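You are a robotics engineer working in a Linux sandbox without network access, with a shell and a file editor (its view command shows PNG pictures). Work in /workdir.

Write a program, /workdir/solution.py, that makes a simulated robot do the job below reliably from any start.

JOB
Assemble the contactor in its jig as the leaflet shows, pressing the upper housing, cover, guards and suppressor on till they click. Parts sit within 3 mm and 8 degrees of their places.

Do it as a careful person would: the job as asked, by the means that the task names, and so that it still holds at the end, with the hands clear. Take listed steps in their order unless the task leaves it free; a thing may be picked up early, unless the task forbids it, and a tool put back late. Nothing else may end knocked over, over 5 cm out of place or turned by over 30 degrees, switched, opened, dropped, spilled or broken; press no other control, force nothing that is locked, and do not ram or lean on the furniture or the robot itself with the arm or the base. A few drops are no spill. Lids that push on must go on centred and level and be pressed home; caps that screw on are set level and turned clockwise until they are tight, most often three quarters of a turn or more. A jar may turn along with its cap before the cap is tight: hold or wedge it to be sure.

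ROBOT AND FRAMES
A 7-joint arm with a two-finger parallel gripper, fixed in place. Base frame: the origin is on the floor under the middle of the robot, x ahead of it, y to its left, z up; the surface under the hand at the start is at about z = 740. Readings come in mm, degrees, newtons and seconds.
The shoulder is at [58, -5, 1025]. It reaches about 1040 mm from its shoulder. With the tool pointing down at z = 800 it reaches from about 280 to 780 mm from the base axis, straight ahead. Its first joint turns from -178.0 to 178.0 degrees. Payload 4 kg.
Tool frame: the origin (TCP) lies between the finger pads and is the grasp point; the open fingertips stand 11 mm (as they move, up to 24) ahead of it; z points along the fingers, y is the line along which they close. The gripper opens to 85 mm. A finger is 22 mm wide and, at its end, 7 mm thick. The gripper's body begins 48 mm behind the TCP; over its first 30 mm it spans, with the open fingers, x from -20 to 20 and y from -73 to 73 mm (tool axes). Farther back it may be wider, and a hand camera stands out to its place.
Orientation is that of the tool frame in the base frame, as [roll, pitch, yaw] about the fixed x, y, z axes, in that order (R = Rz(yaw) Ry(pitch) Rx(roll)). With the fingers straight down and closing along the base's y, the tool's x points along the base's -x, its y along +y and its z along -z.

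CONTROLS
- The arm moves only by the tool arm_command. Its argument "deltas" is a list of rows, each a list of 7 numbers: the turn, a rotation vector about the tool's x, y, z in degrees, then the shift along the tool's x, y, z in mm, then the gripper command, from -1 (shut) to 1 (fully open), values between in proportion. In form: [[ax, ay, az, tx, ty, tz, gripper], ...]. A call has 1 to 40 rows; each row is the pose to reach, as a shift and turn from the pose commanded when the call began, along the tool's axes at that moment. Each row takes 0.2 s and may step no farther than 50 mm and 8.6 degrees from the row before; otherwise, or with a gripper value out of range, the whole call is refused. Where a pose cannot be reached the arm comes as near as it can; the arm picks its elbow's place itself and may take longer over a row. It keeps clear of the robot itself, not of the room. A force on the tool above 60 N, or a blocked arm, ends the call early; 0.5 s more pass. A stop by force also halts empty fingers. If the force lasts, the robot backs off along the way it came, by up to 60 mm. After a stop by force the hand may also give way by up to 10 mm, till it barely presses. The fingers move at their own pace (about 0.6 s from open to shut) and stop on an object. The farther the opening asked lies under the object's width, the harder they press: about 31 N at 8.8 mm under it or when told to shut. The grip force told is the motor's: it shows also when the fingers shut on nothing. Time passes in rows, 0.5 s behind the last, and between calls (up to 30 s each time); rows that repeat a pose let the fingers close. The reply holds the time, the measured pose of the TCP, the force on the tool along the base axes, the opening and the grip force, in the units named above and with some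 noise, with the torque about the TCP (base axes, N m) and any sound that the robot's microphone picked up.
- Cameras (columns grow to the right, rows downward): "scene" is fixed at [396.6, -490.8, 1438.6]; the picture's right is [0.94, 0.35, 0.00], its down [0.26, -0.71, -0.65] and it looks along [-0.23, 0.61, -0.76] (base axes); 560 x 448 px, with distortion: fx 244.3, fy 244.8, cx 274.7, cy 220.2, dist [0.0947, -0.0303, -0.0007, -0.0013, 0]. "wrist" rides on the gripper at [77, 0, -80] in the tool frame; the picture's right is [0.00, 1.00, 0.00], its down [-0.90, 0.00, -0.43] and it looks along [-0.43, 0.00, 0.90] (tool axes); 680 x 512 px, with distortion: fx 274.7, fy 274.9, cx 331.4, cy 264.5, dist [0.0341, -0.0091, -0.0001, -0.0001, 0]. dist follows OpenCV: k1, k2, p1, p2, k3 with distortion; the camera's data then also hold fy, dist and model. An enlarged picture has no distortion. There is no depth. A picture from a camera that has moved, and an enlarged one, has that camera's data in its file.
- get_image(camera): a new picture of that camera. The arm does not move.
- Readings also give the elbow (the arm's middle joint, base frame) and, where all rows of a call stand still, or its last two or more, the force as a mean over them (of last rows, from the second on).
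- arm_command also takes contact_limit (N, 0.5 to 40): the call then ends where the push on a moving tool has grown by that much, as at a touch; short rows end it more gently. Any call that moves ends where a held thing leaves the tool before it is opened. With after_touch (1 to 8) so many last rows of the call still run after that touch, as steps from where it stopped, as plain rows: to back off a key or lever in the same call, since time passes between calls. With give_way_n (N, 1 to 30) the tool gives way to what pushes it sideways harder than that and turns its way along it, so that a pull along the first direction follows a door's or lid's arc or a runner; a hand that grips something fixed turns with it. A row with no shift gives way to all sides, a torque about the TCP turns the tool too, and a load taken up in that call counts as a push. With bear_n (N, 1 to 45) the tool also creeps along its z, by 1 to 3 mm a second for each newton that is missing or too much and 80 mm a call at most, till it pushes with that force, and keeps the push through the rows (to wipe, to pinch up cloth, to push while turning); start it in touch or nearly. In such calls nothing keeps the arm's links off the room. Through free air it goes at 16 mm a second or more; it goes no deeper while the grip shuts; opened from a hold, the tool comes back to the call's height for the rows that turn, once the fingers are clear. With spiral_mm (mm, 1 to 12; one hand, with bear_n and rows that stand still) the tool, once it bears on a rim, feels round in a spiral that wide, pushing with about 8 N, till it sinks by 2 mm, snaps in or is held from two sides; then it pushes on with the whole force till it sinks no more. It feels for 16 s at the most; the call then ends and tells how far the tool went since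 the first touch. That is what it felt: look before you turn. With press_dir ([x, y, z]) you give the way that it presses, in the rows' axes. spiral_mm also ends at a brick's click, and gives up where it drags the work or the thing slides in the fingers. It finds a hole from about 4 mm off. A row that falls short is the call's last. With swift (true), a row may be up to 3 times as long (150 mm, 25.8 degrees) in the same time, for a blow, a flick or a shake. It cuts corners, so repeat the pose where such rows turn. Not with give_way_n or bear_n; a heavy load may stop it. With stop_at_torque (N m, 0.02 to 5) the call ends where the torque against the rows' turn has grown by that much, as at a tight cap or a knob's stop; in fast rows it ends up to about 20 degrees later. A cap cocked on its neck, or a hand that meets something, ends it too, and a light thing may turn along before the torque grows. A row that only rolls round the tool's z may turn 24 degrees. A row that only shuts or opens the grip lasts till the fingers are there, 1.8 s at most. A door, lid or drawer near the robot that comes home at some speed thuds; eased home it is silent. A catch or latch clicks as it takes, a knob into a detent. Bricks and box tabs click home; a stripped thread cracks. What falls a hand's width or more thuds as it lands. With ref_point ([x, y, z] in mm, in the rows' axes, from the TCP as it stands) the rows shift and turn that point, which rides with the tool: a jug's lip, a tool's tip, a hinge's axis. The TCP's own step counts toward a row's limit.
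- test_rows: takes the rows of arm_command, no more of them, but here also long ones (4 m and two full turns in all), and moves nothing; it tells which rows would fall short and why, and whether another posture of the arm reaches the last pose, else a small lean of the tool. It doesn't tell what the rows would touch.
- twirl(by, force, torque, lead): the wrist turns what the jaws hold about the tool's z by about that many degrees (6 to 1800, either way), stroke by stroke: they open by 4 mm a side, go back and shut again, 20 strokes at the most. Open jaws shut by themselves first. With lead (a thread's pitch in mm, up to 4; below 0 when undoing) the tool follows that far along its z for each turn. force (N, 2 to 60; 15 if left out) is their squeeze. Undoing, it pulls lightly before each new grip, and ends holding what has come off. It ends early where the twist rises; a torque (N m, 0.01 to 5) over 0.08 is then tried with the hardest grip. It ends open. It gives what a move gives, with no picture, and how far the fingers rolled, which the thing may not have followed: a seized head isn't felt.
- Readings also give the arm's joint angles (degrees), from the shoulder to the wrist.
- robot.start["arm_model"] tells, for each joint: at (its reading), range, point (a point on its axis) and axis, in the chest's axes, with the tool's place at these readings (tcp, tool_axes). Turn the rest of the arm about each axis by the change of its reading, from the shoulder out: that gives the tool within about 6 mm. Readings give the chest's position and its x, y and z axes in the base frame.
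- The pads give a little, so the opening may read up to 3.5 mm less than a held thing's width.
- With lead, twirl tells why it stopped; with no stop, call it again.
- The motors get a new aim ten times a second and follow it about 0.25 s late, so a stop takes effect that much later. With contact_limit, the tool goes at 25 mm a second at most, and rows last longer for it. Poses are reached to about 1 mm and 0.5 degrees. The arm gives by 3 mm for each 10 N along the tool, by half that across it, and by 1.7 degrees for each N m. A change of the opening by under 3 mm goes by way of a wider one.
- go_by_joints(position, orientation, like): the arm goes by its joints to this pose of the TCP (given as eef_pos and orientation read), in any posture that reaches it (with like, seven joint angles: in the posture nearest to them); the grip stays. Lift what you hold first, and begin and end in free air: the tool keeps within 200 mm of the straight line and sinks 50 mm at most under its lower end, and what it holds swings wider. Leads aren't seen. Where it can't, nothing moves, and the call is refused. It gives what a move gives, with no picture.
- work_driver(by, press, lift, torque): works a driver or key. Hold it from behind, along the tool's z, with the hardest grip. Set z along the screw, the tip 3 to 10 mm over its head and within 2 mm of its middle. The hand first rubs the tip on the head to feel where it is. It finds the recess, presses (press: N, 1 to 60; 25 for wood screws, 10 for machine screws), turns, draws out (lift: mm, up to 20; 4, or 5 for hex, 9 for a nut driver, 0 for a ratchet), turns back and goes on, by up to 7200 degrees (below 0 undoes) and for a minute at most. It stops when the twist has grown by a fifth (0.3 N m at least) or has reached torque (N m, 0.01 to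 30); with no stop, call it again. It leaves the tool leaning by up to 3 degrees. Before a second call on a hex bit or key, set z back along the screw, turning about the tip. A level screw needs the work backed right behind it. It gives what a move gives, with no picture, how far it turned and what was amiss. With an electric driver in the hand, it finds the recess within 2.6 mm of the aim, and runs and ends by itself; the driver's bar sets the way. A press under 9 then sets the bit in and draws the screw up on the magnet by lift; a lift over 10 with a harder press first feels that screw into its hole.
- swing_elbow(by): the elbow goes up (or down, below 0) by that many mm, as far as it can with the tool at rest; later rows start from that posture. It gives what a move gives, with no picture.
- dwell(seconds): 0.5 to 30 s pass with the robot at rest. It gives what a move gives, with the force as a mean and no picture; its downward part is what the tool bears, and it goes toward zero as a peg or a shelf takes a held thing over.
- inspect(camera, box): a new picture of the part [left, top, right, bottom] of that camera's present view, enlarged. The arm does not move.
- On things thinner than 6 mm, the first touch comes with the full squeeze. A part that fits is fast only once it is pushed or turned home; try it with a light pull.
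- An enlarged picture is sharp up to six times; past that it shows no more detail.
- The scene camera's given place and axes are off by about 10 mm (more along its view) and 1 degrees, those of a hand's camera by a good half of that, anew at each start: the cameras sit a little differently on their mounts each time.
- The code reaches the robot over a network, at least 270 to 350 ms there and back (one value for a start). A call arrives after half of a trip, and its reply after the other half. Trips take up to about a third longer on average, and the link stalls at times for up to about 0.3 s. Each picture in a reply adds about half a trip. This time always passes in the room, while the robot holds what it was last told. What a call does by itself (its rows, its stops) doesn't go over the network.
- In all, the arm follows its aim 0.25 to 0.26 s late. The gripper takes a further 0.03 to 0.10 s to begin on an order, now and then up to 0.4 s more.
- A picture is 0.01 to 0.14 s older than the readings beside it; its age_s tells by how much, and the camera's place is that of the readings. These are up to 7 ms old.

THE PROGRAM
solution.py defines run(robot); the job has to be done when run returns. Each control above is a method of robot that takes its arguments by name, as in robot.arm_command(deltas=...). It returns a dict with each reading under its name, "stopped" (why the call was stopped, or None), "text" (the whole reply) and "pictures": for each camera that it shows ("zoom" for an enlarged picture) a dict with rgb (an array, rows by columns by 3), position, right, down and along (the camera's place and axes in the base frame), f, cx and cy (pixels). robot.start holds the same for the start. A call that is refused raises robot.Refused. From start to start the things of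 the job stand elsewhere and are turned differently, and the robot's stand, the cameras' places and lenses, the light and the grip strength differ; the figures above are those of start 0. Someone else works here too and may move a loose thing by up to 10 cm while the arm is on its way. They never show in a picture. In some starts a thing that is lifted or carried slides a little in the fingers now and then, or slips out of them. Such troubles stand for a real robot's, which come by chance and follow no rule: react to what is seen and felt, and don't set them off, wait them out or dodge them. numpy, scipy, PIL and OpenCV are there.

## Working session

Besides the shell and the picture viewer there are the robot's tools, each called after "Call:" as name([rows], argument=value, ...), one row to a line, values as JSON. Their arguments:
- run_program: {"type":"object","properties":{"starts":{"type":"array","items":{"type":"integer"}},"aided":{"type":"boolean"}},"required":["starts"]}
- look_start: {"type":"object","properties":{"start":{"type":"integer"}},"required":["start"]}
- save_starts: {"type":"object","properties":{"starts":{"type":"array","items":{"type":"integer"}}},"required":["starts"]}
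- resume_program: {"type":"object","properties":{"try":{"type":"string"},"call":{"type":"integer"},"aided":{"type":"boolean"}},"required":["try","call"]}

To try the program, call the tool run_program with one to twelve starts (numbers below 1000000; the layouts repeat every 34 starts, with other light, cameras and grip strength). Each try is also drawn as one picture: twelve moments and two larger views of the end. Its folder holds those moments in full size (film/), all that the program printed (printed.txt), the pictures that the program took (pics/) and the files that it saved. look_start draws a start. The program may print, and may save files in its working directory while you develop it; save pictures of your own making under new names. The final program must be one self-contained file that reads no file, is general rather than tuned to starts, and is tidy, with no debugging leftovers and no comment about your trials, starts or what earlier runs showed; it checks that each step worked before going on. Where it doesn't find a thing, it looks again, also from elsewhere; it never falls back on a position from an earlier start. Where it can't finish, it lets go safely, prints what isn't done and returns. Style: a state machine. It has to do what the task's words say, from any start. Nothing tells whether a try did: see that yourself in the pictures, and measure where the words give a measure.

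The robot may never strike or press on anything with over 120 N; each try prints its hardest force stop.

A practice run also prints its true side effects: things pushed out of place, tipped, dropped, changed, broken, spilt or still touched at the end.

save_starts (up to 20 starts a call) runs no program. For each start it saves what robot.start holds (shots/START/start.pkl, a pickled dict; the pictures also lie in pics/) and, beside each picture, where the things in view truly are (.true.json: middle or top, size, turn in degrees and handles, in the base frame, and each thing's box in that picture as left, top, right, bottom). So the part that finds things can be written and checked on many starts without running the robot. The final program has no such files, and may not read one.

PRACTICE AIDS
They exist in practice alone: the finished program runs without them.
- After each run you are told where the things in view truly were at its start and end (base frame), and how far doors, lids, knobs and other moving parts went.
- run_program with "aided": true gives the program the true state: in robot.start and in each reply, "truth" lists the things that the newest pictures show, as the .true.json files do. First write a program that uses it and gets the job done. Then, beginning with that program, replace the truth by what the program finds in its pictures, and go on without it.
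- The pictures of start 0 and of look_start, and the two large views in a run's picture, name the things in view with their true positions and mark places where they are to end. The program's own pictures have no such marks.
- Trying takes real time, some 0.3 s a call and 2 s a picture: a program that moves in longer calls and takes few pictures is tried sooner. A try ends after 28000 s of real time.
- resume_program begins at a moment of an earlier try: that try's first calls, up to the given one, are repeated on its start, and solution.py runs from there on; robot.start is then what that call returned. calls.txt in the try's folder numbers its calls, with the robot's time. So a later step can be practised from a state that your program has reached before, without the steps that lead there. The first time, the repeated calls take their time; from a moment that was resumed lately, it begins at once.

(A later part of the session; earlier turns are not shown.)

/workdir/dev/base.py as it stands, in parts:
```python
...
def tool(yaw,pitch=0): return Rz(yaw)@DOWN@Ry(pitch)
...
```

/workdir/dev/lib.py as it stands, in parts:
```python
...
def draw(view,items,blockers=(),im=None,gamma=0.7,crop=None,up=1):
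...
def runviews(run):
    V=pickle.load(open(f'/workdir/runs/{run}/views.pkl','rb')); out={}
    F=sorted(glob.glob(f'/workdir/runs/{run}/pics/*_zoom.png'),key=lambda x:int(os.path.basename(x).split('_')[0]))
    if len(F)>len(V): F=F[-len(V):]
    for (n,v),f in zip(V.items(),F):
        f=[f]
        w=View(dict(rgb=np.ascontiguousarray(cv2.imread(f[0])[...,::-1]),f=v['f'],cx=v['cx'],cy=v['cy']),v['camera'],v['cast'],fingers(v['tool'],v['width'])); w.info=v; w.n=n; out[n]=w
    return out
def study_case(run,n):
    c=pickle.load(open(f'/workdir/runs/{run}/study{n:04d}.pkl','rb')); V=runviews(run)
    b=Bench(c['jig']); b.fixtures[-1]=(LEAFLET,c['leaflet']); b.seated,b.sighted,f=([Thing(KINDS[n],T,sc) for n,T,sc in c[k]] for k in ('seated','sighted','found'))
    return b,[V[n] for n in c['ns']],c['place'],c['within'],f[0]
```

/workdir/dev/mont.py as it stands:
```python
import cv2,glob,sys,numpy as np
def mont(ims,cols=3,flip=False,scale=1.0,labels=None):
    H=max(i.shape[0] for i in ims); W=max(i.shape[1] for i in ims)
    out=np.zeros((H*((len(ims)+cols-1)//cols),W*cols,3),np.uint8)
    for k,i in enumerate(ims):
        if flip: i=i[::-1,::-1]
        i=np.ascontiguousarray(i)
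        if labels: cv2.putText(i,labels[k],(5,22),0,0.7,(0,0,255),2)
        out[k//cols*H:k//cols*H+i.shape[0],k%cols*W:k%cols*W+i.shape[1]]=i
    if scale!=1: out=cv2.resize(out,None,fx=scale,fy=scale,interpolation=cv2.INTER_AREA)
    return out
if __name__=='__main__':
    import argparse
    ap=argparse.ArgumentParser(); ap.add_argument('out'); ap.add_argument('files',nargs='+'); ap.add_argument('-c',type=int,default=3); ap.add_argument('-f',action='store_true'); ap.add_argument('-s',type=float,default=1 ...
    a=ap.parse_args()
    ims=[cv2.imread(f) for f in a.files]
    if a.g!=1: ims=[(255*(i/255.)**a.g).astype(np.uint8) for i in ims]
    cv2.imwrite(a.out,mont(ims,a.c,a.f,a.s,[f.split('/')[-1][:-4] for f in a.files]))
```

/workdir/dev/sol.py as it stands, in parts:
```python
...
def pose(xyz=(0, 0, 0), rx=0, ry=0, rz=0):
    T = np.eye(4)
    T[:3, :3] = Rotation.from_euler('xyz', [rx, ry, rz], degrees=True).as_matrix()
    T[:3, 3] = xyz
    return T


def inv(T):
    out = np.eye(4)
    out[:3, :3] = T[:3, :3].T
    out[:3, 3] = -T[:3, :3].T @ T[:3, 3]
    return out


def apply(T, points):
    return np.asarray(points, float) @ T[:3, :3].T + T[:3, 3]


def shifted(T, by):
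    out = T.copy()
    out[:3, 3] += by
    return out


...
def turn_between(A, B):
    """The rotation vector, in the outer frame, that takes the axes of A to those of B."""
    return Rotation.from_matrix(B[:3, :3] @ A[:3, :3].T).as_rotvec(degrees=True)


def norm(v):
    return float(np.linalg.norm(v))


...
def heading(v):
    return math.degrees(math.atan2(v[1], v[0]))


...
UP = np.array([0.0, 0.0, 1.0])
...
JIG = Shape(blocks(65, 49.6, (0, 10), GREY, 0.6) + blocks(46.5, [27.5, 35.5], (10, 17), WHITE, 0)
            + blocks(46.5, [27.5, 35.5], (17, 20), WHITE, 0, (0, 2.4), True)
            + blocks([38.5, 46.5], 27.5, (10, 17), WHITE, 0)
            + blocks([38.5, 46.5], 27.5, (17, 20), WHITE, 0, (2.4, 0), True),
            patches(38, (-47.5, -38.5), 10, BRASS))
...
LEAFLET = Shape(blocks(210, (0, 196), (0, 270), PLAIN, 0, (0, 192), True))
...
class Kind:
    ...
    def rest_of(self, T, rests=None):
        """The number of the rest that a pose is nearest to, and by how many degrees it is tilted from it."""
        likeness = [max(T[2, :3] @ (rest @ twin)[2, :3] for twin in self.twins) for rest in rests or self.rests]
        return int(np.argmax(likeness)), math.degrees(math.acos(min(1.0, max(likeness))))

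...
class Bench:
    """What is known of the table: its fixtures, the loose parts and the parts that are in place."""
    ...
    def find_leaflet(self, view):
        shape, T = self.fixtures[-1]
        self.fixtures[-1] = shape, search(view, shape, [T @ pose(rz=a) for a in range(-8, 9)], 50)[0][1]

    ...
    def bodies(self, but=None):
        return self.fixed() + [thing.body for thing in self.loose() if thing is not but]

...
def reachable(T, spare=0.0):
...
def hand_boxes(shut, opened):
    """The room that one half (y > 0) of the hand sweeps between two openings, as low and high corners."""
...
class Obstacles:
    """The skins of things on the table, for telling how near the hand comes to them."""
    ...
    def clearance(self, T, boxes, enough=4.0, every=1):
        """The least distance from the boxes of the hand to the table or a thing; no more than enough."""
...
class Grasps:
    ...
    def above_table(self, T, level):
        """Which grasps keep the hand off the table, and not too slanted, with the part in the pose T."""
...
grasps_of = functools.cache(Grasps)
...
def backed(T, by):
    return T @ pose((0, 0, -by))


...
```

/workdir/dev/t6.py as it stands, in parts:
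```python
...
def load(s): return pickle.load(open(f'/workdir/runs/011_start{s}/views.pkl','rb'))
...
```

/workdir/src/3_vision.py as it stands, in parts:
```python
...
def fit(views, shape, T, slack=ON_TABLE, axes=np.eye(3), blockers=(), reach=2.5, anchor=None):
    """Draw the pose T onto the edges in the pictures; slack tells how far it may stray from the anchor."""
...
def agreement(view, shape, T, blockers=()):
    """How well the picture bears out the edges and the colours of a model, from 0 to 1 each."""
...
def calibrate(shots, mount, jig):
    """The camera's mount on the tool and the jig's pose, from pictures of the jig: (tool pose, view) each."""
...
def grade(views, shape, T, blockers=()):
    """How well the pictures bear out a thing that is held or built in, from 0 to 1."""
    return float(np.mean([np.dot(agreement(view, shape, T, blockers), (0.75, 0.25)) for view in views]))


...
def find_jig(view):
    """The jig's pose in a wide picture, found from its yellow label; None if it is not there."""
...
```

```bash
cd /workdir && for f in build.py wrap.py drop.py lib.py t26.py t18.py t19.py summ.py show.sh ed.py; do echo "#### $f"; cat dev/$f; done
```

```text
#### build.py
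import glob,sys,argparse,pickle,base64
ap=argparse.ArgumentParser(); ap.add_argument('--final',action='store_true'); ap.add_argument('--stop',type=int,default=99); ap.add_argument('--resume'); ap.add_argument('--step',type=int); ap.add_argument('--extra'); ap.add_argument('--limit',type=int,default=2400); ap.add_argument('--tries',type=int,default=2)
a=ap.parse_args()
src=''.join(open(f).read() for f in sorted(glob.glob('/workdir/src/[1-9]_*.py')))
if not a.final:
    res=None; call=0
    if a.resume:
        ck=pickle.load(open(f'/workdir/runs/{a.resume}/ck.pkl','rb')); call=min(n for n,c in ck.items() if c['step']==a.step)
        res=base64.b64encode(pickle.dumps(ck[call])).decode(); print('resume at call',call)
    src+=f'\nLIMIT={a.limit}\nTRIES={a.tries}\nSTOP={a.stop}\nRESUME={res!r}\nCALL0={call}\n'+open('/workdir/dev/wrap.py').read()
    if a.extra: src+=open(a.extra).read()
open('/workdir/solution.py','w').write(src); compile(src,'s','exec'); print(len(src.split('\n')),'lines')
#### wrap.py


# ================= development wrapper =================
import pickle as _pk, time as _time, base64 as _b64, traceback as _tb
np.set_printoptions(precision=2, suppress=True, linewidth=200)
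_LOG = open('log.txt', 'w'); _T0 = _time.time(); _J = None
def log(*a):
    print(*a, file=_LOG, flush=True)
def pstr(T):
    return '%s r%s' % (T[:3, 3], Rotation.from_matrix(T[:3, :3]).as_euler('xyz', degrees=True).round(1))
def jstr(T):
    return pstr(inv(_J.bench.jig) @ T) if _J and _J.bench else pstr(T)
class _Rob:
    def __init__(s, r): s.r = r; s.start = r.start; s.Refused = r.Refused; s.n = CALL0; s.truth = None; s.pic = 0
    def __getattr__(s, name):
        def f(**kw):
            s.n += 1
            rep = getattr(s.r, name)(**kw)
            if name == 'inspect':
                s.truth = rep.get('truth'); s.pic = s.n; log('   %d inspect' % s.n, kw['box'])
            elif name != 'dwell' or 'heard' in rep['text']:
                T = pose(rep['eef_pos'], *rep['orientation'])
                extra = [l for l in rep['text'].split('\n') if l.split(':')[0] not in ('clock','eef_pos','orientation','wrist_force','wrist_torque','gripper_width','grip_force','joint angles','elbow','chest position','chest axes','mean force',"joints allow a turn about the tool's z of") and not l.startswith('truth')]
                h = ''
                if _J and _J.held is not None and _J.plan.final:
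                    d = inv(_J.bench.seat()) @ T @ _J.held; h = 'part ' + pstr(d)
                log('   %d t%.0f %s%d' % (s.n, rep['clock'], name[:3], len(kw.get('deltas', []))), {k: v for k, v in kw.items() if k in ('contact_limit', 'bear_n', 'spiral_mm')} or '',
                    h or jstr(T), 'F', rep.get('mean force', rep['wrist_force']), 'w', rep['gripper_width'], 'g%.0f' % rep['grip_force'], ' | '.join(extra)[:150])
            return rep
        return f
def _draw(view, items, tag):
    im = np.ascontiguousarray((255 * (view.rgb[..., ::-1] / 255.) ** 0.7).astype(np.uint8))
    for sh, T, bl, col in items:
        p, a, c, w = visible_edges(view, sh, T, bl)
        for (u, v), ww in zip(view.project(p), w):
            cv2.circle(im, (int(round(u * 16)), int(round(v * 16))), 16, col if ww > .31 else (255, 120, 0), -1, cv2.LINE_AA, 4)
    cv2.imwrite('o%04d_%s.jpg' % (getattr(view, 'n', 0), tag), im)
def _truth(kind, T):
    tr = _R.truth
    if not tr: return ''
    tr = tr['things'] if isinstance(tr, dict) else tr
    m = apply(T, kind.shape.middle)
    c = [(norm(np.array(q['centre']) - m), q) for q in tr if kind.name.split()[0] in q['name'] and 'centre' in q]
    if not c: return 'truth none'
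    d, q = min(c, key=lambda x: x[0])
    return 'truth-est %s yaw %.1f tilt %s' % ((np.array(q['centre']) - m).round(1), wrap(2 * (q['yaw'] - heading(T[:, 0]))) / 2, q['tilt'])
def _hook(owner, name):
    def deco(f):
        orig = getattr(owner, name) if owner else globals()[name]
        g = lambda *a, **k: f(orig, *a, **k)
        setattr(owner, name, g) if owner else globals().__setitem__(name, g)
    return deco
_VIEWS = {}; _LAST = [None]
@_hook(Eye, 'picture')
def _(orig, s, box):
    v = orig(s, box); v.n = _R.pic; _LAST[0] = v
    _VIEWS[v.n] = dict(f=v.f, cx=v.centre[0], cy=v.centre[1], camera=v.camera, tool=s.arm.tool, width=s.arm.width, cast=s.cast, truth=_R.truth, state=_J.state.name, held=_J.held,
                       seated=[(t.kind.name, t.pose) for t in _J.bench.seated] if _J.bench else None, jig=_J.bench and _J.bench.jig, thing=_J.thing and (_J.thing.kind.name, _J.thing.pose))
    _pk.dump(_VIEWS, open('views.pkl', 'wb'))
    return v
@_hook(None, 'calibrate')
def _(orig, shots, mount, jig):
    r = orig(shots, mount, jig); log('calibrated', r and (pstr(r[0]), pstr(r[1]), '%.2f' % r[2]), 'from', pstr(jig)); return r
@_hook(Bench, 'read')
def _(orig, s, views):
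    t = _time.time(); orig(s, views)
    log('read %.0fs' % (_time.time() - t), 'leaflet', jstr(s.fixtures[-1][1]))
    for k in KINDS.values():
        if s.needed(k): log('  ', k.name, s.needed(k), ' '.join('%.2f[%d,%d r%d]' % (t.score, *t.middle[:2], k.rest_of(t.pose)[0]) for t in s.sighted if t.kind is k))
    for v in views: _draw(v, [(*t.body, (), (0, 0, 255) if t.score > CLEAR else (0, 255, 255)) for t in s.loose()] + [(*b, (), (0, 255, 0)) for b in s.fixtures], 'survey')
@_hook(Job, 'measure')
def _(orig, s):
    t0 = s.thing; r = orig(s); t = s.thing
    if t: log('relocated', t.kind.name, '%.2f' % t.score, pstr(t.pose), 'moved', t.middle - t0.middle, _truth(t.kind, t.pose)); _draw(_LAST[0], [(*t.body, (), (0, 0, 255))], 'measure')
    return r
@_hook(Bench, 'identify')
def _(orig, s, views, place, within):
    t0 = _time.time(); t = orig(s, views, place, within)
    log('studied', t.kind.name, '%.2f' % t.score, 'rest %d tilt %.0f' % t.kind.rest_of(t.pose), t.middle, 'at', place, '%.0f' % within, _truth(t.kind, t.pose), '%.0fs' % (_time.time() - t0))
    _pk.dump(dict(ns=[v.n for v in views], place=place, within=within, jig=s.jig, leaflet=s.fixtures[-1][1], seated=_things(s.seated), sighted=_things(s.sighted), found=_things([t])), open('study%04d.pkl' % views[0].n, 'wb'))
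    for v in views: _draw(v, [(*t.body, s.fixed(), (0, 0, 255))], 'study')
    return t
@_hook(Job, 'see_held')
def _(orig, s, view):
    h0 = s.held; r = orig(s, view); sh = s.thing.kind.shape; T = s.arm.tool @ s.held
    log('held', tuple(map(bool, r)), 'slid', apply(s.held, sh.middle) - apply(h0, sh.middle), turn_between(h0, s.held), 'grade %.2f (was %.2f)' % (grade([view], sh, T), grade([view], sh, s.arm.tool @ h0)), _truth(s.thing.kind, T))
    view.items = [(sh, T, (), (0, 0, 255))]; _draw(view, view.items, 'held'); return r
@_hook(Bench, 'measure_host')
def _(orig, s, view, blockers):
    a = s.seat(); orig(s, view, blockers); log('host moved', pstr(inv(a) @ s.seat()), 'seat', jstr(s.seat()))
    _draw(view, view.items + [(*s.host(), blockers + [b for b in s.fixed() if b[1] is not s.host()[1]], (0, 255, 0))], 'held')
def _desc(p):
    T = p.grasp.tool
    return 'close %s w%.0f ahead %s cam %s tip %s open %.0f final %s gap %.1f cost %.1f' % ('xyz'[np.abs(T[:3, 1]).argmax()], p.grasp.width, T[:3, 2], T[:3, 0].round(), apply(T, (0, 0, fingertip(p.grasp.width))), p.opening, p.final, p.gap, p.cost)
def _things(ts): return [(t.kind.name, t.pose, t.score) for t in ts]
@_hook(Job, 'run')
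def _(orig, s):
    s.state = State.FIND_JIG
    if RESUME:
        c = _pk.loads(_b64.b64decode(RESUME)); s.bench = Bench(c['jig']); s.bench.fixtures[-1] = (LEAFLET, c['leaflet'])
        s.bench.seated, s.bench.sighted = ([Thing(KINDS[n], T, sc) for n, T, sc in c[k]] for k in ('seated', 'sighted'))
        s.eye.mount, s.eye.cast, s.surveys, s.state, s.last_place = c['mount'], c['cast'], 1, State.CHOOSE, c['jig'][:3, 3]
    ck = {}
    while s.state is not State.DONE:
        if s.state is State.CHOOSE:
            b = s.bench
            ck[_R.n] = dict(jig=b.jig, leaflet=b.fixtures[-1][1], seated=_things(b.seated), sighted=_things(b.sighted), mount=s.eye.mount, cast=s.eye.cast, lens={k: (v if k != 'rgb' else v.shape) for k, v in s.eye.lens.items()}, step=len(b.seated))
            _pk.dump(ck, open('ck.pkl', 'wb'))
            if len(b.seated) >= STOP: break
        log('== %s step %s %s (%.0fs)' % (s.state.name, s.bench and len(s.bench.seated), s.bench.step.kind.name if s.bench and len(s.bench.seated) < len(STEPS) else '', _time.time() - _T0))
        if s.state is State.PICK: log('plan', _desc(s.plan))
        n = s.bench and len(s.bench.seated); was = s.state
        seat = s.bench.seat() if was in (State.CHECK, State.STUDY) else None
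        s.state = s.advance(s.state)
        if _time.time() - _T0 > LIMIT or max(s.tries['pick'], s.tries['search'], s.tries['stop'], s.tries['look'] / 3) > TRIES: log('dev stop'); break
        if seat is not None and len(s.bench.seated) > n:
            t = s.bench.seated[-1]; log('seated', t.kind.name, '%.2f' % t.score, 'off', pstr(inv(seat) @ t.pose), 'in jig', jstr(t.pose), _truth(t.kind, t.pose))
def run(robot):
    global _J, _R
    _R = _Rob(robot)
    if RESUME:
        c = _pk.loads(_b64.b64decode(RESUME)); lens = dict(c['lens']); lens['rgb'] = np.zeros(lens['rgb'], np.uint8)
        _R.start = dict(robot.start, pictures={'wrist': lens})
        if 'eef_pos' not in _R.start: _R.start = dict(_R.dwell(seconds=0.5), pictures={'wrist': lens})
    _J = Job(_R)
    try: _J.run()
    except Exception: log(_tb.format_exc()); print(_tb.format_exc()[-600:])
    print('dev: %d seated, %d calls, %.0fs' % (len(_J.bench.seated) if _J.bench else -1, _R.n, _time.time() - _T0))
#### drop.py

# practice only: let parts fall on purpose, to try the recovery
_RNG = None; _DROPPED = set()
@_hook(Job, 'aim')
def _(orig, s):
    global _RNG
    if _RNG is None: _RNG = np.random.default_rng(int(abs(s.bench.jig[1, 3]) * 1000))
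    n = len(s.bench.seated)
    if n not in _DROPPED:
        _DROPPED.add(n)
        if _RNG.random() < DROP_P:
            f, h, tilt = _RNG.uniform(0.1, DROP_F), _RNG.uniform(10, 50), _RNG.uniform(0, 35)
            goal = s.over_seat(s.bench.top() + 10 - s.bench.seat()[2, 3]); T = s.arm.tool.copy()
            T[:2, 3] += f * (goal[:2, 3] - T[:2, 3]); T[2, 3] += h + 10
            near = norm(T[:2, 3] - s.bench.jig[:2, 3]) < 60 + s.thing.kind.shape.radius
            if near: T[2, 3] = goal[2, 3] + 10; tilt /= 3
            a = _RNG.uniform(0, 6.28); U = twisted(T, np.radians([0, 0, 0, tilt * math.cos(a), tilt * math.sin(a), 0]), T[:3, 3])
            U = U if reachable(U, 15) else T
            if reachable(U, 5):
                s.travel(U); log('DROP(%.0fmm from jig,%.0f high)' % (norm(T[:2, 3] - s.bench.jig[:2, 3]), (U @ s.held)[2, 3] - 740))
                s.arm.grip(85); s.arm.rest(1); s.arm.glide(shifted(s.arm.tool, 40 * UP)); s.arm.grip(0)
                raise Stopped
    return orig(s)
#### lib.py
import sys,glob,pickle,os,time
sys.path.insert(0,'/workdir/dev')
_src=''.join(open(f).read() for f in sorted(glob.glob('/workdir/src/[1-9]_*.py')))
open('/workdir/dev/sol.py','w').write(_src)
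from sol import *
from mont import mont
np.set_printoptions(precision=2,suppress=True,linewidth=200)
MOUNT0=pose([77,0,-80.2],-25.48,0,90)
def toolT(v): return pose(v['eef_pos'],*v['orientation'])
def cast_of(rgb):
    c=np.percentile(rgb.reshape(-1,3),75,axis=0); return c/c[1]
def draw(view,items,blockers=(),im=None,gamma=0.7,crop=None,up=1):
    if im is None: im=np.ascontiguousarray((255*(view.rgb[...,::-1]/255.)**gamma).astype(np.uint8))
    if up!=1: im=cv2.resize(im,None,fx=up,fy=up,interpolation=cv2.INTER_CUBIC)
    for it in items:
        sh,T=it[:2]; col=it[2] if len(it)>2 else (0,0,255)
        p,a,c,w=visible_edges(view,sh,T,blockers)
        for (u,v),ww in zip((view.project(p)+.5)*up-.5,w):
            cv2.circle(im,(int(round(u*16)),int(round(v*16))),14,col if ww>.31 else (255,120,0),-1,cv2.LINE_AA,4)
    if crop is not None:
        sh,T=items[0][:2]; c=apply(T,sh.middle); u,v=view.project(c)*up; h=(sh.radius*1.05+crop)*view.scale(c)*up
        im=cv2.getRectSubPix(im,(int(2*h),int(2*h)),(float(u),float(v)))
    return im
def runviews(run):
    V=pickle.load(open(f'/workdir/runs/{run}/views.pkl','rb')); out={}
    F=sorted(glob.glob(f'/workdir/runs/{run}/pics/*_zoom.png'),key=lambda x:int(os.path.basename(x).split('_')[0]))
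    if len(F)>len(V): F=F[-len(V):]
    for (n,v),f in zip(V.items(),F):
        f=[f]
        w=View(dict(rgb=np.ascontiguousarray(cv2.imread(f[0])[...,::-1]),f=v['f'],cx=v['cx'],cy=v['cy']),v['camera'],v['cast'],fingers(v['tool'],v['width'])); w.info=v; w.n=n; out[n]=w
    return out
def study_case(run,n):
    c=pickle.load(open(f'/workdir/runs/{run}/study{n:04d}.pkl','rb')); V=runviews(run)
    b=Bench(c['jig']); b.fixtures[-1]=(LEAFLET,c['leaflet']); b.seated,b.sighted,f=([Thing(KINDS[n],T,sc) for n,T,sc in c[k]] for k in ('seated','sighted','found'))
    return b,[V[n] for n in c['ns']],c['place'],c['within'],f[0]
#### t26.py
# survey test on stored runs
from lib import *
from t22 import truths
cv2.setNumThreads(1)
for run in sys.argv[1:]:
    V=runviews(run); vs=[]
    for v in V.values():
        if v.info['state']=='SURVEY': vs.append(v)
        elif vs: break
    b=Bench(vs[0].info['jig']); ck=pickle.load(open(f'runs/{run}/ck.pkl','rb')); b.fixtures[-1]=(LEAFLET,ck[min(ck)]['leaflet'])
    t=time.time(); b.read(vs); tr={(k.name,*q['centre']):q['tilt'] for v in vs for k,q in truths(v)}
    s=''
    for th in b.loose():
        d,key=min(((norm(np.array(k[1:])-th.middle),k) for k in tr if k[0]==th.kind.name),default=(99,None)); r=th.kind.rest_of(th.pose)[0]
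        s+=' %s.%d%s%s'%(th.kind.name[:3],th.score*100,'r%d'%r if r else '','' if d<3 or key is None else '(%dmm)'%d)
    print(run,'%.0fs'%(time.time()-t),len(b.loose()),s,'| extra',[(t.kind.name[:3],round(float(t.score),2)) for t in b.sighted if t not in b.loose()][:5],flush=True)
#### t18.py
from lib import *
def bench_of(run,step=None,call=None):
    ck=pickle.load(open(f'/workdir/runs/{run}/ck.pkl','rb')); c=ck[call or max(n for n,c in ck.items() if step is None or c['step']==step)]
    b=Bench(c['jig']); b.fixtures[-1]=(LEAFLET,c['leaflet']); b.seated,b.sighted=([Thing(KINDS[n],T,sc) for n,T,sc in c[k]] for k in ('seated','sighted')); return b
if __name__=='__main__':
    V=runviews('021_start0'); b=bench_of('021_start0')
    v=V[227]; cv2.imwrite('/tmp/m.png',mont([draw(v,[]),draw(v,[b.seated[5].body,(*b.seated[0].body,(0,255,0))],[b.seated[5].body])],2,scale=1.2))
    P=Planner(b); t=b.loose(KINDS['bridge'])[0]; P.obstacles=Obstacles(b.bodies(but=t),b.level); G=grasps_of(t.kind,True)
    here=G.above_table(t.pose,b.level); print(len(here),here.sum(),P._stages(G),[r[2,:3] for r in t.kind.rests])
    for i in np.flatnonzero(here)[::6]:
        g=G.all[i]; T=t.pose@g.tool; print(i,'xyz'[np.abs(g.tool[:3,1]).argmax()],g.width,'%.1f'%g.cost,T[:3,2],reachable(T),'%.1f'%P.obstacles.clearance(T,hand_boxes(g.width,g.width+6)),end=' | ')
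#### t19.py
from t18 import *
from t10 import desc
b=bench_of('021_start0'); P=Planner(b); t=b.loose(KINDS['bridge'])[0]
for k in range(3):
    t0=time.time(); p=P.plan(t); print(p and (desc(p.grasp),p.final,p.goal[:3,3],t.kind.rest_of(p.goal),'lean %.0f %.0f'%(lean((t.pose@p.grasp.tool)[:3,2]),lean((p.goal@p.grasp.tool)[:3,2])),'cost %.1f'%p.cost),'%.1fs'%(time.time()-t0))
    if not p or p.final: break
    t.pose=p.goal
b=Bench(pose((595,173,740),rz=-90))
for st in STEPS:
  if st.kind not in [t.kind for t in b.seated]:
    t0=time.time(); G=grasps_of(st.kind,True); print(st.kind.name,len(G.costs),'%.1fs'%(time.time()-t0),Planner(b)._stages,'of',len(st.kind.rests))
    for r,R in enumerate(st.kind.rests):
        if r==0: continue
        t=Thing(st.kind,pose((480,50,740),rz=20)@R,.8); b.sighted=[t]; P=Planner(b); o=[]; t0=time.time()
        for k in range(5):
            p=P.plan(t)
            if not p: o.append('NONE'); break
            o.append('%s%.0f c%.0f %.0f/%.0f>%s'%('xyz'[np.abs(p.grasp.tool[:3,1]).argmax()],p.grasp.width,p.cost,lean((t.pose@p.grasp.tool)[:3,2]),lean((p.goal@p.grasp.tool)[:3,2]),'seat' if p.final else t.kind.rest_of(p.goal)[0]))
            if p.final: break
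            t.pose=p.goal
        print('   ',r,R[2,:3],' | '.join(o),'%.0fs'%(time.time()-t0))
    grasps_of.cache_clear()
  b.seated.append(Thing(st.kind,b.seat()))
#### summ.py
import sys,re,glob
# one line per run: per part: states beyond the nominal ones, final height, scores
for pat in sys.argv[1:]:
  for d in sorted(glob.glob(f'/workdir/runs/{pat}*'),key=lambda d:int(d.split('start')[-1])):
    L=open(d+'/log.txt').read().split('\n'); out=[]; cur=None; h=None; ev=[]; sc=[]
    for l in L:
        m=re.match(r'== (\w+) step (\w+) ?([a-z ]*) \(',l)
        if m:
            st=m.group(1)
            if st=='RELEASE': ev.append('h%s'%h)
            elif st not in('CHOOSE','MEASURE','PICK','AIM','INSERT','CHECK','PRESS','STUDY','FIND_JIG','CALIBRATE'): ev.append(st)
            continue
        m=re.search(r'part \[\s*(\S+)\s+(\S+)\s+(\S+)\s*\]',l)
        if m: h='%.1f'%float(m.group(3))
        if 'spiral_mm' in l: ev.append('spiral')
        elif "'bear_n'" in l and "'bear_n': 2}" not in l: ev.append('b'+re.search(r"'bear_n': (\d+)",l).group(1))
        if 'heard' in l: ev.append(re.search(r'heard: ([^|]*)',l).group(1).strip().replace('a ','')[:12])
        if 'stopped' in l and 'as much as was asked' not in l: ev.append('STOP(%s)'%l.split('stopped')[1][:50])
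        if l.startswith('relocated'): sc.append(re.search(r' (\d\.\d\d) ',l).group(1)[1:])
        if l.startswith('studied'): m=re.match(r'studied (\w{3})[a-z ]* (\S+) rest (\d) tilt (\d+)',l); ev.append('%s%s r%s/%s'%(m.group(1),m.group(2)[1:],m.group(3),m.group(4)))
        if l.startswith('DROP'): ev.append(l.strip())
        if l.startswith('held'):
            s=[float(x) for x in re.search(r'slid \[([^\]]*)\]',l).group(1).split()]; r=[float(x) for x in re.search(r'\] \[([^\]]*)\]',l).group(1).split()]
            sc.append('H'+re.search(r'grade (\S+)',l).group(1)[1:])
            if max(map(abs,s))>1 or max(map(abs,r))>3: ev.append('SLID%s/%.0f'%([round(x,1) for x in s],max(r,key=abs)))
        if l.startswith('seated'):
            m=re.match(r'seated ([a-z ]+) (\S+)',l); out.append('%s[%s S%s] %s'%(m.group(1)[:4],' '.join(sc),m.group(2)[1:],' '.join(ev))); ev=[]; sc=[]
    print('##',d.split('/')[-1],'; '.join(out),'|| left:',' '.join(sc),' '.join(ev))
#### show.sh
#!/bin/bash
# show.sh run from to  : compact log between patterns
sed -n "/$2/,/$3/p" /workdir/runs/$1/log.txt | grep -v inspect | sed "s/  */ /g; s/\[ /[/g; s/{'contact_limit': \([0-9.]*\)}/c\1/; s/{'bear_n': \([0-9.]*\)}/b\1/; s/-0\. /0 /g; s/\. / /g; s/\.\]/]/g; s/ *\]/]/g; s/stopped in row \([0-9]*\): the force on the tool changed.*/TOUCH/" | cut -c1-${4:-190}
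#### ed.py
def sub(p,*pairs):
    p='/workdir/'+p; s=open(p).read()
    for a,b in zip(pairs[::2],pairs[1::2]):
        assert a in s,(p,a)
        s=s.replace(a,b)
    open(p,'w').write(s)
def cut(p,start,end,new):
    p='/workdir/'+p; s=open(p).read(); a=s.index(start); b=s.index(end,a+1) if end else len(s)
    open(p,'w').write(s[:a]+new+s[b:])
```

```bash
cd /workdir && export OMP_NUM_THREADS=1 OPENBLAS_NUM_THREADS=1 && cat > dev/t34.py <<'EOF'
# jig finding, calibration and leaflet on stored runs
from lib import *
cv2.setNumThreads(1)
for run in sys.argv[1:]:
    V=runviews(run); ck=pickle.load(open(f'runs/{run}/ck.pkl','rb')); c=ck[min(ck)]
    vs=list(V.values()); t=time.time()
    J=find_jig(vs[0]); cal=[v for v in vs if v.info['state']=='CALIBRATE']
    mount0=inv(vs[0].info['tool'])@vs[0].camera
    shots=[(v.info['tool'],v) for v in cal[:7]]
    f=calibrate(shots,mount0,J); f=f and calibrate(shots,*f[:2])
    b=Bench(f[1]); b.find_leaflet(cal[7])
    print(run,'jig %.2f'%grade([vs[0]],JIG,J),J[:3,3]-c['jig'][:3,3],'cal',f[0][:3,3]-c['mount'][:3,3],turn_between(f[0],c['mount']),f[1][:3,3]-c['jig'][:3,3],'%.2f'%f[2],'leaf',(inv(f[1])@b.fixtures[-1][1])[:2,3],'%.1f'%heading((inv(f[1])@b.fixtures[-1][1])[:,0]),(inv(f[1])@c['leaflet'])[:2,3],'%.0fs'%(time.time()-t),flush=True)
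EOF
(python dev/t34.py 022_start0 022_start1 022_start10 022_start2 022_start5 022_start7 023_start3 023_start4 023_start7 023_start9 > /tmp/a.txt 2>&1 &) ; cd dev && cd .. && python dev/t26.py 022_start0 022_start1 022_start10 022_start2 022_start5 022_start7 023_start3 023_start4 023_start7 023_start9; cat /tmp/a.txt
```

```text
022_start0 58s 19  low.71 cor.66 coi.78 spr.80 car.70 upp.73 ter.75 ter.72 ter.71 ter.68 ter.67 ter.66 bri.81 bri.78 bri.67r2 cov.73 gua.78 gua.78 sup.74 | extra [('bri', 0.39), ('bri', 0.39)]
022_start1 40s 19  low.65 cor.61 coi.66 spr.79 car.63 upp.70 ter.74 ter.74 ter.71 ter.70 ter.65 ter.64 bri.73 bri.69 bri.69 cov.65 gua.76 gua.70 sup.70 | extra []
022_start10 67s 19  low.63 cor.72 coi.72 spr.72 car.67 upp.70 ter.72 ter.71 ter.70 ter.68 ter.64 ter.64 bri.73 bri.71 bri.66 cov.59(6mm) gua.81(294mm) gua.76 sup.75 | extra []
022_start2 85s 19  low.64 cor.67 coi.71 spr.74 car.69 upp.74 ter.77 ter.71 ter.71 ter.69 ter.67 ter.61 bri.73 bri.70 bri.66 cov.72 gua.74 gua.72 sup.82 | extra []
022_start5 72s 19  low.69 cor.68 coi.71 spr.73 car.76 upp.62 ter.76 ter.72 ter.71 ter.68 ter.68 ter.59 bri.80 bri.73 bri.72 cov.75 gua.80 gua.62 sup.77 | extra []
022_start7 129s 19  low.66 cor.62 coi.69 spr.69 car.65 upp.65 ter.73 ter.69 ter.69 ter.61 ter.52r4 ter.52r3(10mm) bri.71r2 bri.71 bri.67 cov.69 gua.75 gua.70 sup.65 | extra []
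023_start3 70s 19  low.67 cor.62 coi.78 spr.78 car.70 upp.66 ter.77 ter.76 ter.75 ter.72 ter.70 ter.62 bri.79 bri.68 bri.66 cov.74 gua.75 gua.75 sup.75 | extra []
Still running in the background as job /tmp/bash_jobs.1000/44b4d6e5e520 (pid 5481).
```

```bash
cd /workdir && export OMP_NUM_THREADS=1 OPENBLAS_NUM_THREADS=1 && cat /tmp/bash_jobs.1000/44b4d6e5e520/stdout | tail -14; cat /tmp/a.txt; cat > dev/t35.py <<'EOF'
from lib import *
b,vs,place,within,t=study_case('023_start3',787)
print(t.kind.name,t.middle,t.kind.rest_of(t.pose),(inv(b.jig)@t.pose)[:3], 'leaflet',(inv(b.jig)@b.fixtures[-1][1])[:3,3])
cv2.imwrite('/tmp/m.png',mont([draw(v,[t.body,(*b.fixtures[-1],(0,255,0))]) for v in vs],3,scale=0.7))
G=grasps_of(t.kind,True); O=Obstacles(b.bodies(but=t),b.level)
ok=np.flatnonzero(G.above_table(t.pose,b.level)); print(len(G.costs),len(ok))
O=Obstacles([x for x in b.bodies() if norm(apply(x[1],x[0].middle)-t.middle)>5],b.level)
seen={}
for i in ok:
    g=G.grasp(i); T=t.pose@g.tool; key=('xyz'[np.abs(g.tool[:3,1]).argmax()],tuple(T[:3,2].round(2)),tuple(T[:3,0].round(1)))
    if key not in seen: seen[key]=1; print(key[0],g.width,T[:3,2],T[:3,0],[reachable(P) for P in (T,backed(T,45),shifted(T,45*UP))],'%.1f'%O.clearance(T,hand_boxes(g.width,g.width+6)))
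EOF
python dev/t35.py
```

```text
022_start0 58s 19  low.71 cor.66 coi.78 spr.80 car.70 upp.73 ter.75 ter.72 ter.71 ter.68 ter.67 ter.66 bri.81 bri.78 bri.67r2 cov.73 gua.78 gua.78 sup.74 | extra [('bri', 0.39), ('bri', 0.39)]
022_start1 40s 19  low.65 cor.61 coi.66 spr.79 car.63 upp.70 ter.74 ter.74 ter.71 ter.70 ter.65 ter.64 bri.73 bri.69 bri.69 cov.65 gua.76 gua.70 sup.70 | extra []
022_start10 67s 19  low.63 cor.72 coi.72 spr.72 car.67 upp.70 ter.72 ter.71 ter.70 ter.68 ter.64 ter.64 bri.73 bri.71 bri.66 cov.59(6mm) gua.81(294mm) gua.76 sup.75 | extra []
022_start2 85s 19  low.64 cor.67 coi.71 spr.74 car.69 upp.74 ter.77 ter.71 ter.71 ter.69 ter.67 ter.61 bri.73 bri.70 bri.66 cov.72 gua.74 gua.72 sup.82 | extra []
022_start5 72s 19  low.69 cor.68 coi.71 spr.73 car.76 upp.62 ter.76 ter.72 ter.71 ter.68 ter.68 ter.59 bri.80 bri.73 bri.72 cov.75 gua.80 gua.62 sup.77 | extra []
022_start7 129s 19  low.66 cor.62 coi.69 spr.69 car.65 upp.65 ter.73 ter.69 ter.69 ter.61 ter.52r4 ter.52r3(10mm) bri.71r2 bri.71 bri.67 cov.69 gua.75 gua.70 sup.65 | extra []
023_start3 70s 19  low.67 cor.62 coi.78 spr.78 car.70 upp.66 ter.77 ter.76 ter.75 ter.72 ter.70 ter.62 bri.79 bri.68 bri.66 cov.74 gua.75 gua.75 sup.75 | extra []
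022_start0 jig 0.69 [-0.63  4.96  9.22] cal [ 0.04  0.18 -0.01] [-0.05  0.01 -0.  ] [0.   0.   0.03] 0.28 leaf [-28.43 185.91] -0.0 [-17.22 185.33] 6s
022_start1 jig 0.53 [-6.52 -0.58  5.2 ] cal [-0.02  0.02 -0.04] [-0.   -0.01 -0.  ] [-0.   -0.    0.04] 0.24 leaf [ -2.84 190.01] 0.0 [ -3.13 190.47] 6s
022_start10 jig 0.65 [1.23 2.24 3.1 ] cal [ 0.02 -0.01 -0.  ] [0. 0. 0.] [ 0. -0.  0.] 0.24 leaf [-11.74 189.54] 1.0 [ -2.41 190.53] 6s
022_start2 jig 0.70 [ 0.89  3.62 -4.05] cal [ 0.03 -0.03  0.  ] [0.01 0.01 0.  ] [0.   0.01 0.02] 0.26 leaf [ -1.48 190.75] -0.0 [ -1.41 190.57] 7s
022_start5 jig 0.66 [-1.78 -3.78 -8.65] cal [ 0.15 -0.54  0.35] [0.13 0.05 0.01] [ 0.04  0.01 -0.15] 0.21 leaf [  4.68 188.74] 0.0 [  3.55 189.14] 6s
022_start7 jig 0.61 [2.95 3.24 4.4 ] cal [0.04 0.25 0.01] [-0.06  0.01 -0.01] [ 0.01 -0.01  0.01] 0.27 leaf [-12.19 190.96] -0.0 [ -2.66 190.38] 5s
023_start3 jig 0.67 [ 1.51 -1.58  3.45] cal [-0. -0.  0.] [ 0. -0. -0.] [ 0.  0. -0.] 0.27 leaf [-12.65 190.22] -0.0 [-12.66 190.22] 6s
023_start4 jig 0.64 [-10.91   4.61  -8.6 ] cal [-0.01 -0.   -0.02] [ 0. -0.  0.] [-0.   -0.    0.01] 0.22 leaf [ -4.14 191.12] 1.0 [ -2.03 189.06] 6s
023_start7 jig 0.62 [3.31 3.37 4.18] cal [-0.02 -0.02 -0.03] [ 0.01 -0.01  0.  ] [-0.   -0.    0.01] 0.29 leaf [-12.15 191.12] 0.0 [-12.13 191.12] 5s
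023_start9 jig 0.64 [ 0.24 -5.04  8.3 ] cal [ 0. -0.  0.] [0. 0. 0.] [-0.  0.  0.] 0.29 leaf [  6.9  184.47] 3.0 [  6.9  184.47] 6s
bridge [768.17  79.51 744.18] (2, 0.10521546059708008) [[  0.94  -0.     0.34  39.7 ]
 [ -0.34  -0.     0.94 162.83]
 [  0.    -1.    -0.     4.12]] leaflet [-12.65 190.22   0.  ]
75430 403
x 12.0 [-0.72  0.26 -0.64] [-0.6   0.22  0.77] [False, False, False] -8.0
x 12.0 [-0.61  0.22 -0.76] [ 0.72 -0.26 -0.64] [False, False, False] -8.0
x 12.0 [-0.61  0.22 -0.76] [-0.72  0.26  0.64] [False, False, False] -8.0
x 12.0 [-0.47  0.17 -0.87] [ 0.81 -0.29 -0.5 ] [False, False, False] -8.0
x 12.0 [-0.47  0.17 -0.87] [-0.81  0.29  0.5 ] [False, False, False] -8.0
x 12.0 [-0.17  0.06 -0.98] [ 0.93 -0.34 -0.18] [False, False, False] -8.0
x 12.0 [-0.17  0.06 -0.98] [-0.93  0.34  0.18] [False, False, False] -8.0
x 12.0 [-0.  0. -1.] [ 0.94 -0.34 -0.  ] [False, False, False] -8.0
x 12.0 [-0.  0. -1.] [-0.94  0.34  0.  ] [False, False, False] -8.0
x 12.0 [ 0.16 -0.06 -0.99] [ 0.93 -0.34  0.17] [True, True, True] -8.0
x 12.0 [ 0.16 -0.06 -0.99] [-0.93  0.34 -0.17] [True, True, True] -8.0
x 12.0 [ 0.32 -0.12 -0.94] [ 0.88 -0.32  0.34] [True, True, True] -8.0
x 12.0 [ 0.32 -0.12 -0.94] [-0.88  0.32 -0.34] [True, True, True] -8.0
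x 12.0 [ 0.47 -0.17 -0.87] [ 0.82 -0.3   0.5 ] [True, True, True] -6.9
x 12.0 [ 0.47 -0.17 -0.87] [-0.82  0.3  -0.5 ] [True, True, True] -6.9
x 12.0 [ 0.6  -0.22 -0.77] [ 0.72 -0.26  0.64] [True, True, True] -6.0
x 12.0 [ 0.6  -0.22 -0.77] [-0.72  0.26 -0.64] [True, True, True] -6.0
x 12.0 [ 0.72 -0.26 -0.64] [ 0.61 -0.22  0.76] [True, True, True] -4.0
x 12.0 [-0.67  0.24 -0.71] [ 0.66 -0.24 -0.71] [False, False, False] -8.0
x 12.0 [-0.67  0.24 -0.71] [-0.66  0.24  0.71] [False, False, False] -8.0
x 12.0 [ 0.66 -0.24 -0.71] [ 0.67 -0.24  0.71] [True, True, True] -4.9
x 12.0 [ 0.66 -0.24 -0.71] [-0.67  0.24 -0.71] [True, True, True] -4.9
z 22.0 [-0.17 -0.47 -0.87] [ 0.29  0.81 -0.5 ] [False, False, False] -8.0
z 22.0 [-0.17 -0.47 -0.87] [-0.29 -0.81  0.5 ] [False, False, False] -8.0
z 22.0 [-0.12 -0.32 -0.94] [ 0.32  0.88 -0.34] [False, False, False] -8.0
z 22.0 [-0.12 -0.32 -0.94] [-0.32 -0.88  0.34] [False, False, False] -8.0
z 22.0 [-0.06 -0.16 -0.98] [ 0.34  0.93 -0.17] [False, False, False] -8.0
z 22.0 [-0.06 -0.16 -0.98] [-0.34 -0.93  0.17] [False, False, False] -8.0
z 22.0 [-0.  0. -1.] [ 0.34  0.94 -0.  ] [True, True, True] -8.0
z 22.0 [-0.  0. -1.] [-0.34 -0.94  0.  ] [True, True, True] -8.0
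z 22.0 [ 0.06  0.16 -0.98] [0.34 0.93 0.17] [True, True, True] -8.0
z 22.0 [ 0.06  0.16 -0.98] [-0.34 -0.93 -0.17] [True, True, True] -8.0
z 22.0 [ 0.11  0.32 -0.94] [0.32 0.88 0.34] [True, True, True] -8.0
z 22.0 [ 0.11  0.32 -0.94] [-0.32 -0.88 -0.34] [True, True, True] -8.0
z 22.0 [ 0.17  0.47 -0.87] [0.3  0.81 0.5 ] [True, True, True] -8.0
z 22.0 [ 0.17  0.47 -0.87] [-0.3  -0.81 -0.5 ] [True, True, True] -8.0
```

View /tmp/m.png

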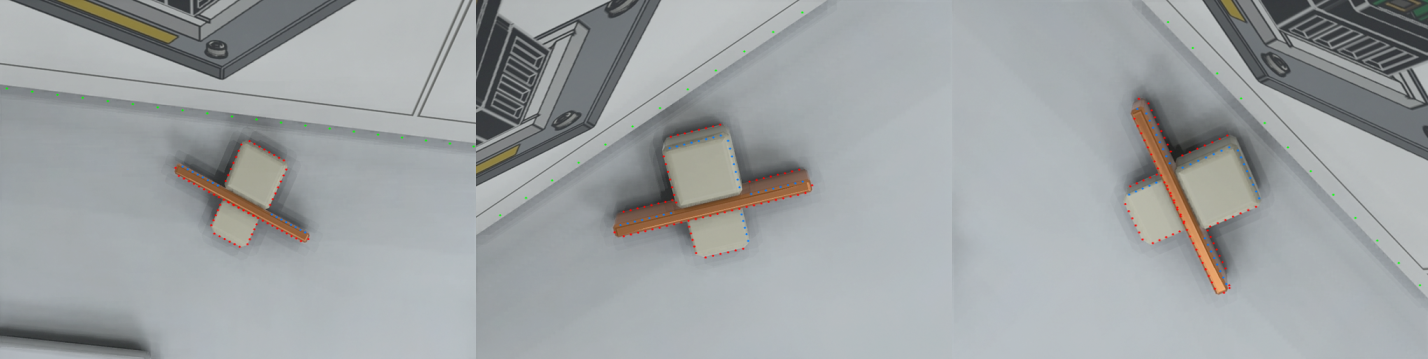

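View /workdir/start0/pics/000_scene.png

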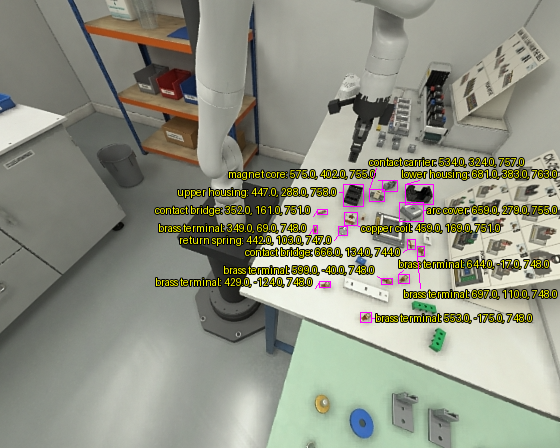

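```bash
cd /workdir && export OMP_NUM_THREADS=1 OPENBLAS_NUM_THREADS=1 && cat > dev/t36.py <<'EOF'
from lib import *
cv2.setNumThreads(1); ims=[]
for run in sys.argv[1:]:
    V=runviews(run); ck=pickle.load(open(f'runs/{run}/ck.pkl','rb')); c=ck[min(ck)]
    v=[v for v in V.values() if v.info['state']=='CALIBRATE'][7]
    b=Bench(c['jig']); b.find_leaflet(v); T=b.fixtures[-1][1]
    U=fit([v],LEAFLET,fit([v],LEAFLET,T,reach=10),reach=4)
    print(run,(inv(b.jig)@T)[:3,3],'%.1f'%heading((inv(b.jig)@T)[:,0]),(inv(b.jig)@U)[:3,3],'%.1f'%heading((inv(b.jig)@U)[:,0]),agreement(v,LEAFLET,U))
    ims.append(draw(v,[(LEAFLET,T),(LEAFLET,U,(0,255,0))]))
cv2.imwrite('/tmp/m.png',mont(ims,2,scale=1))
EOF
python dev/t36.py 022_start0 023_start9 023_start3 022_start5; grep -il leaflet shots/0/pics/*.true.json shots/0/*.json 2>/dev/null; cat /tmp/bash_jobs.1000/44b4d6e5e520/stdout | sed -n 8,10p
```

```text
022_start0 [-28.43 185.92   0.  ] -0.0 [-25.56 186.     0.01] -0.4 (np.float64(0.6210291885338975), np.float64(0.6210291885338975))
023_start9 [  6.9  184.47   0.  ] 3.0 [  6.97 182.75  -0.04] 2.5 (np.float64(0.5229762544136375), np.float64(0.5229762544136375))
023_start3 [-12.65 190.22   0.  ] 0.0 [-19.41 192.9   -0.02] 0.0 (np.float64(0.582397233839075), np.float64(0.582397233839075))
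022_start5 [  4.68 188.74   0.  ] -0.0 [  3.72 192.21   0.02] -0.3 (np.float64(0.632717092061184), np.float64(0.632717092061184))
023_start4 62s 19  low.67 cor.72 coi.71 spr.78 car.70 upp.68 ter.73 ter.73 ter.72 ter.69 ter.68 ter.63 bri.70 bri.65 bri.61 cov.80 gua.83 gua.76 sup.75 | extra []
```

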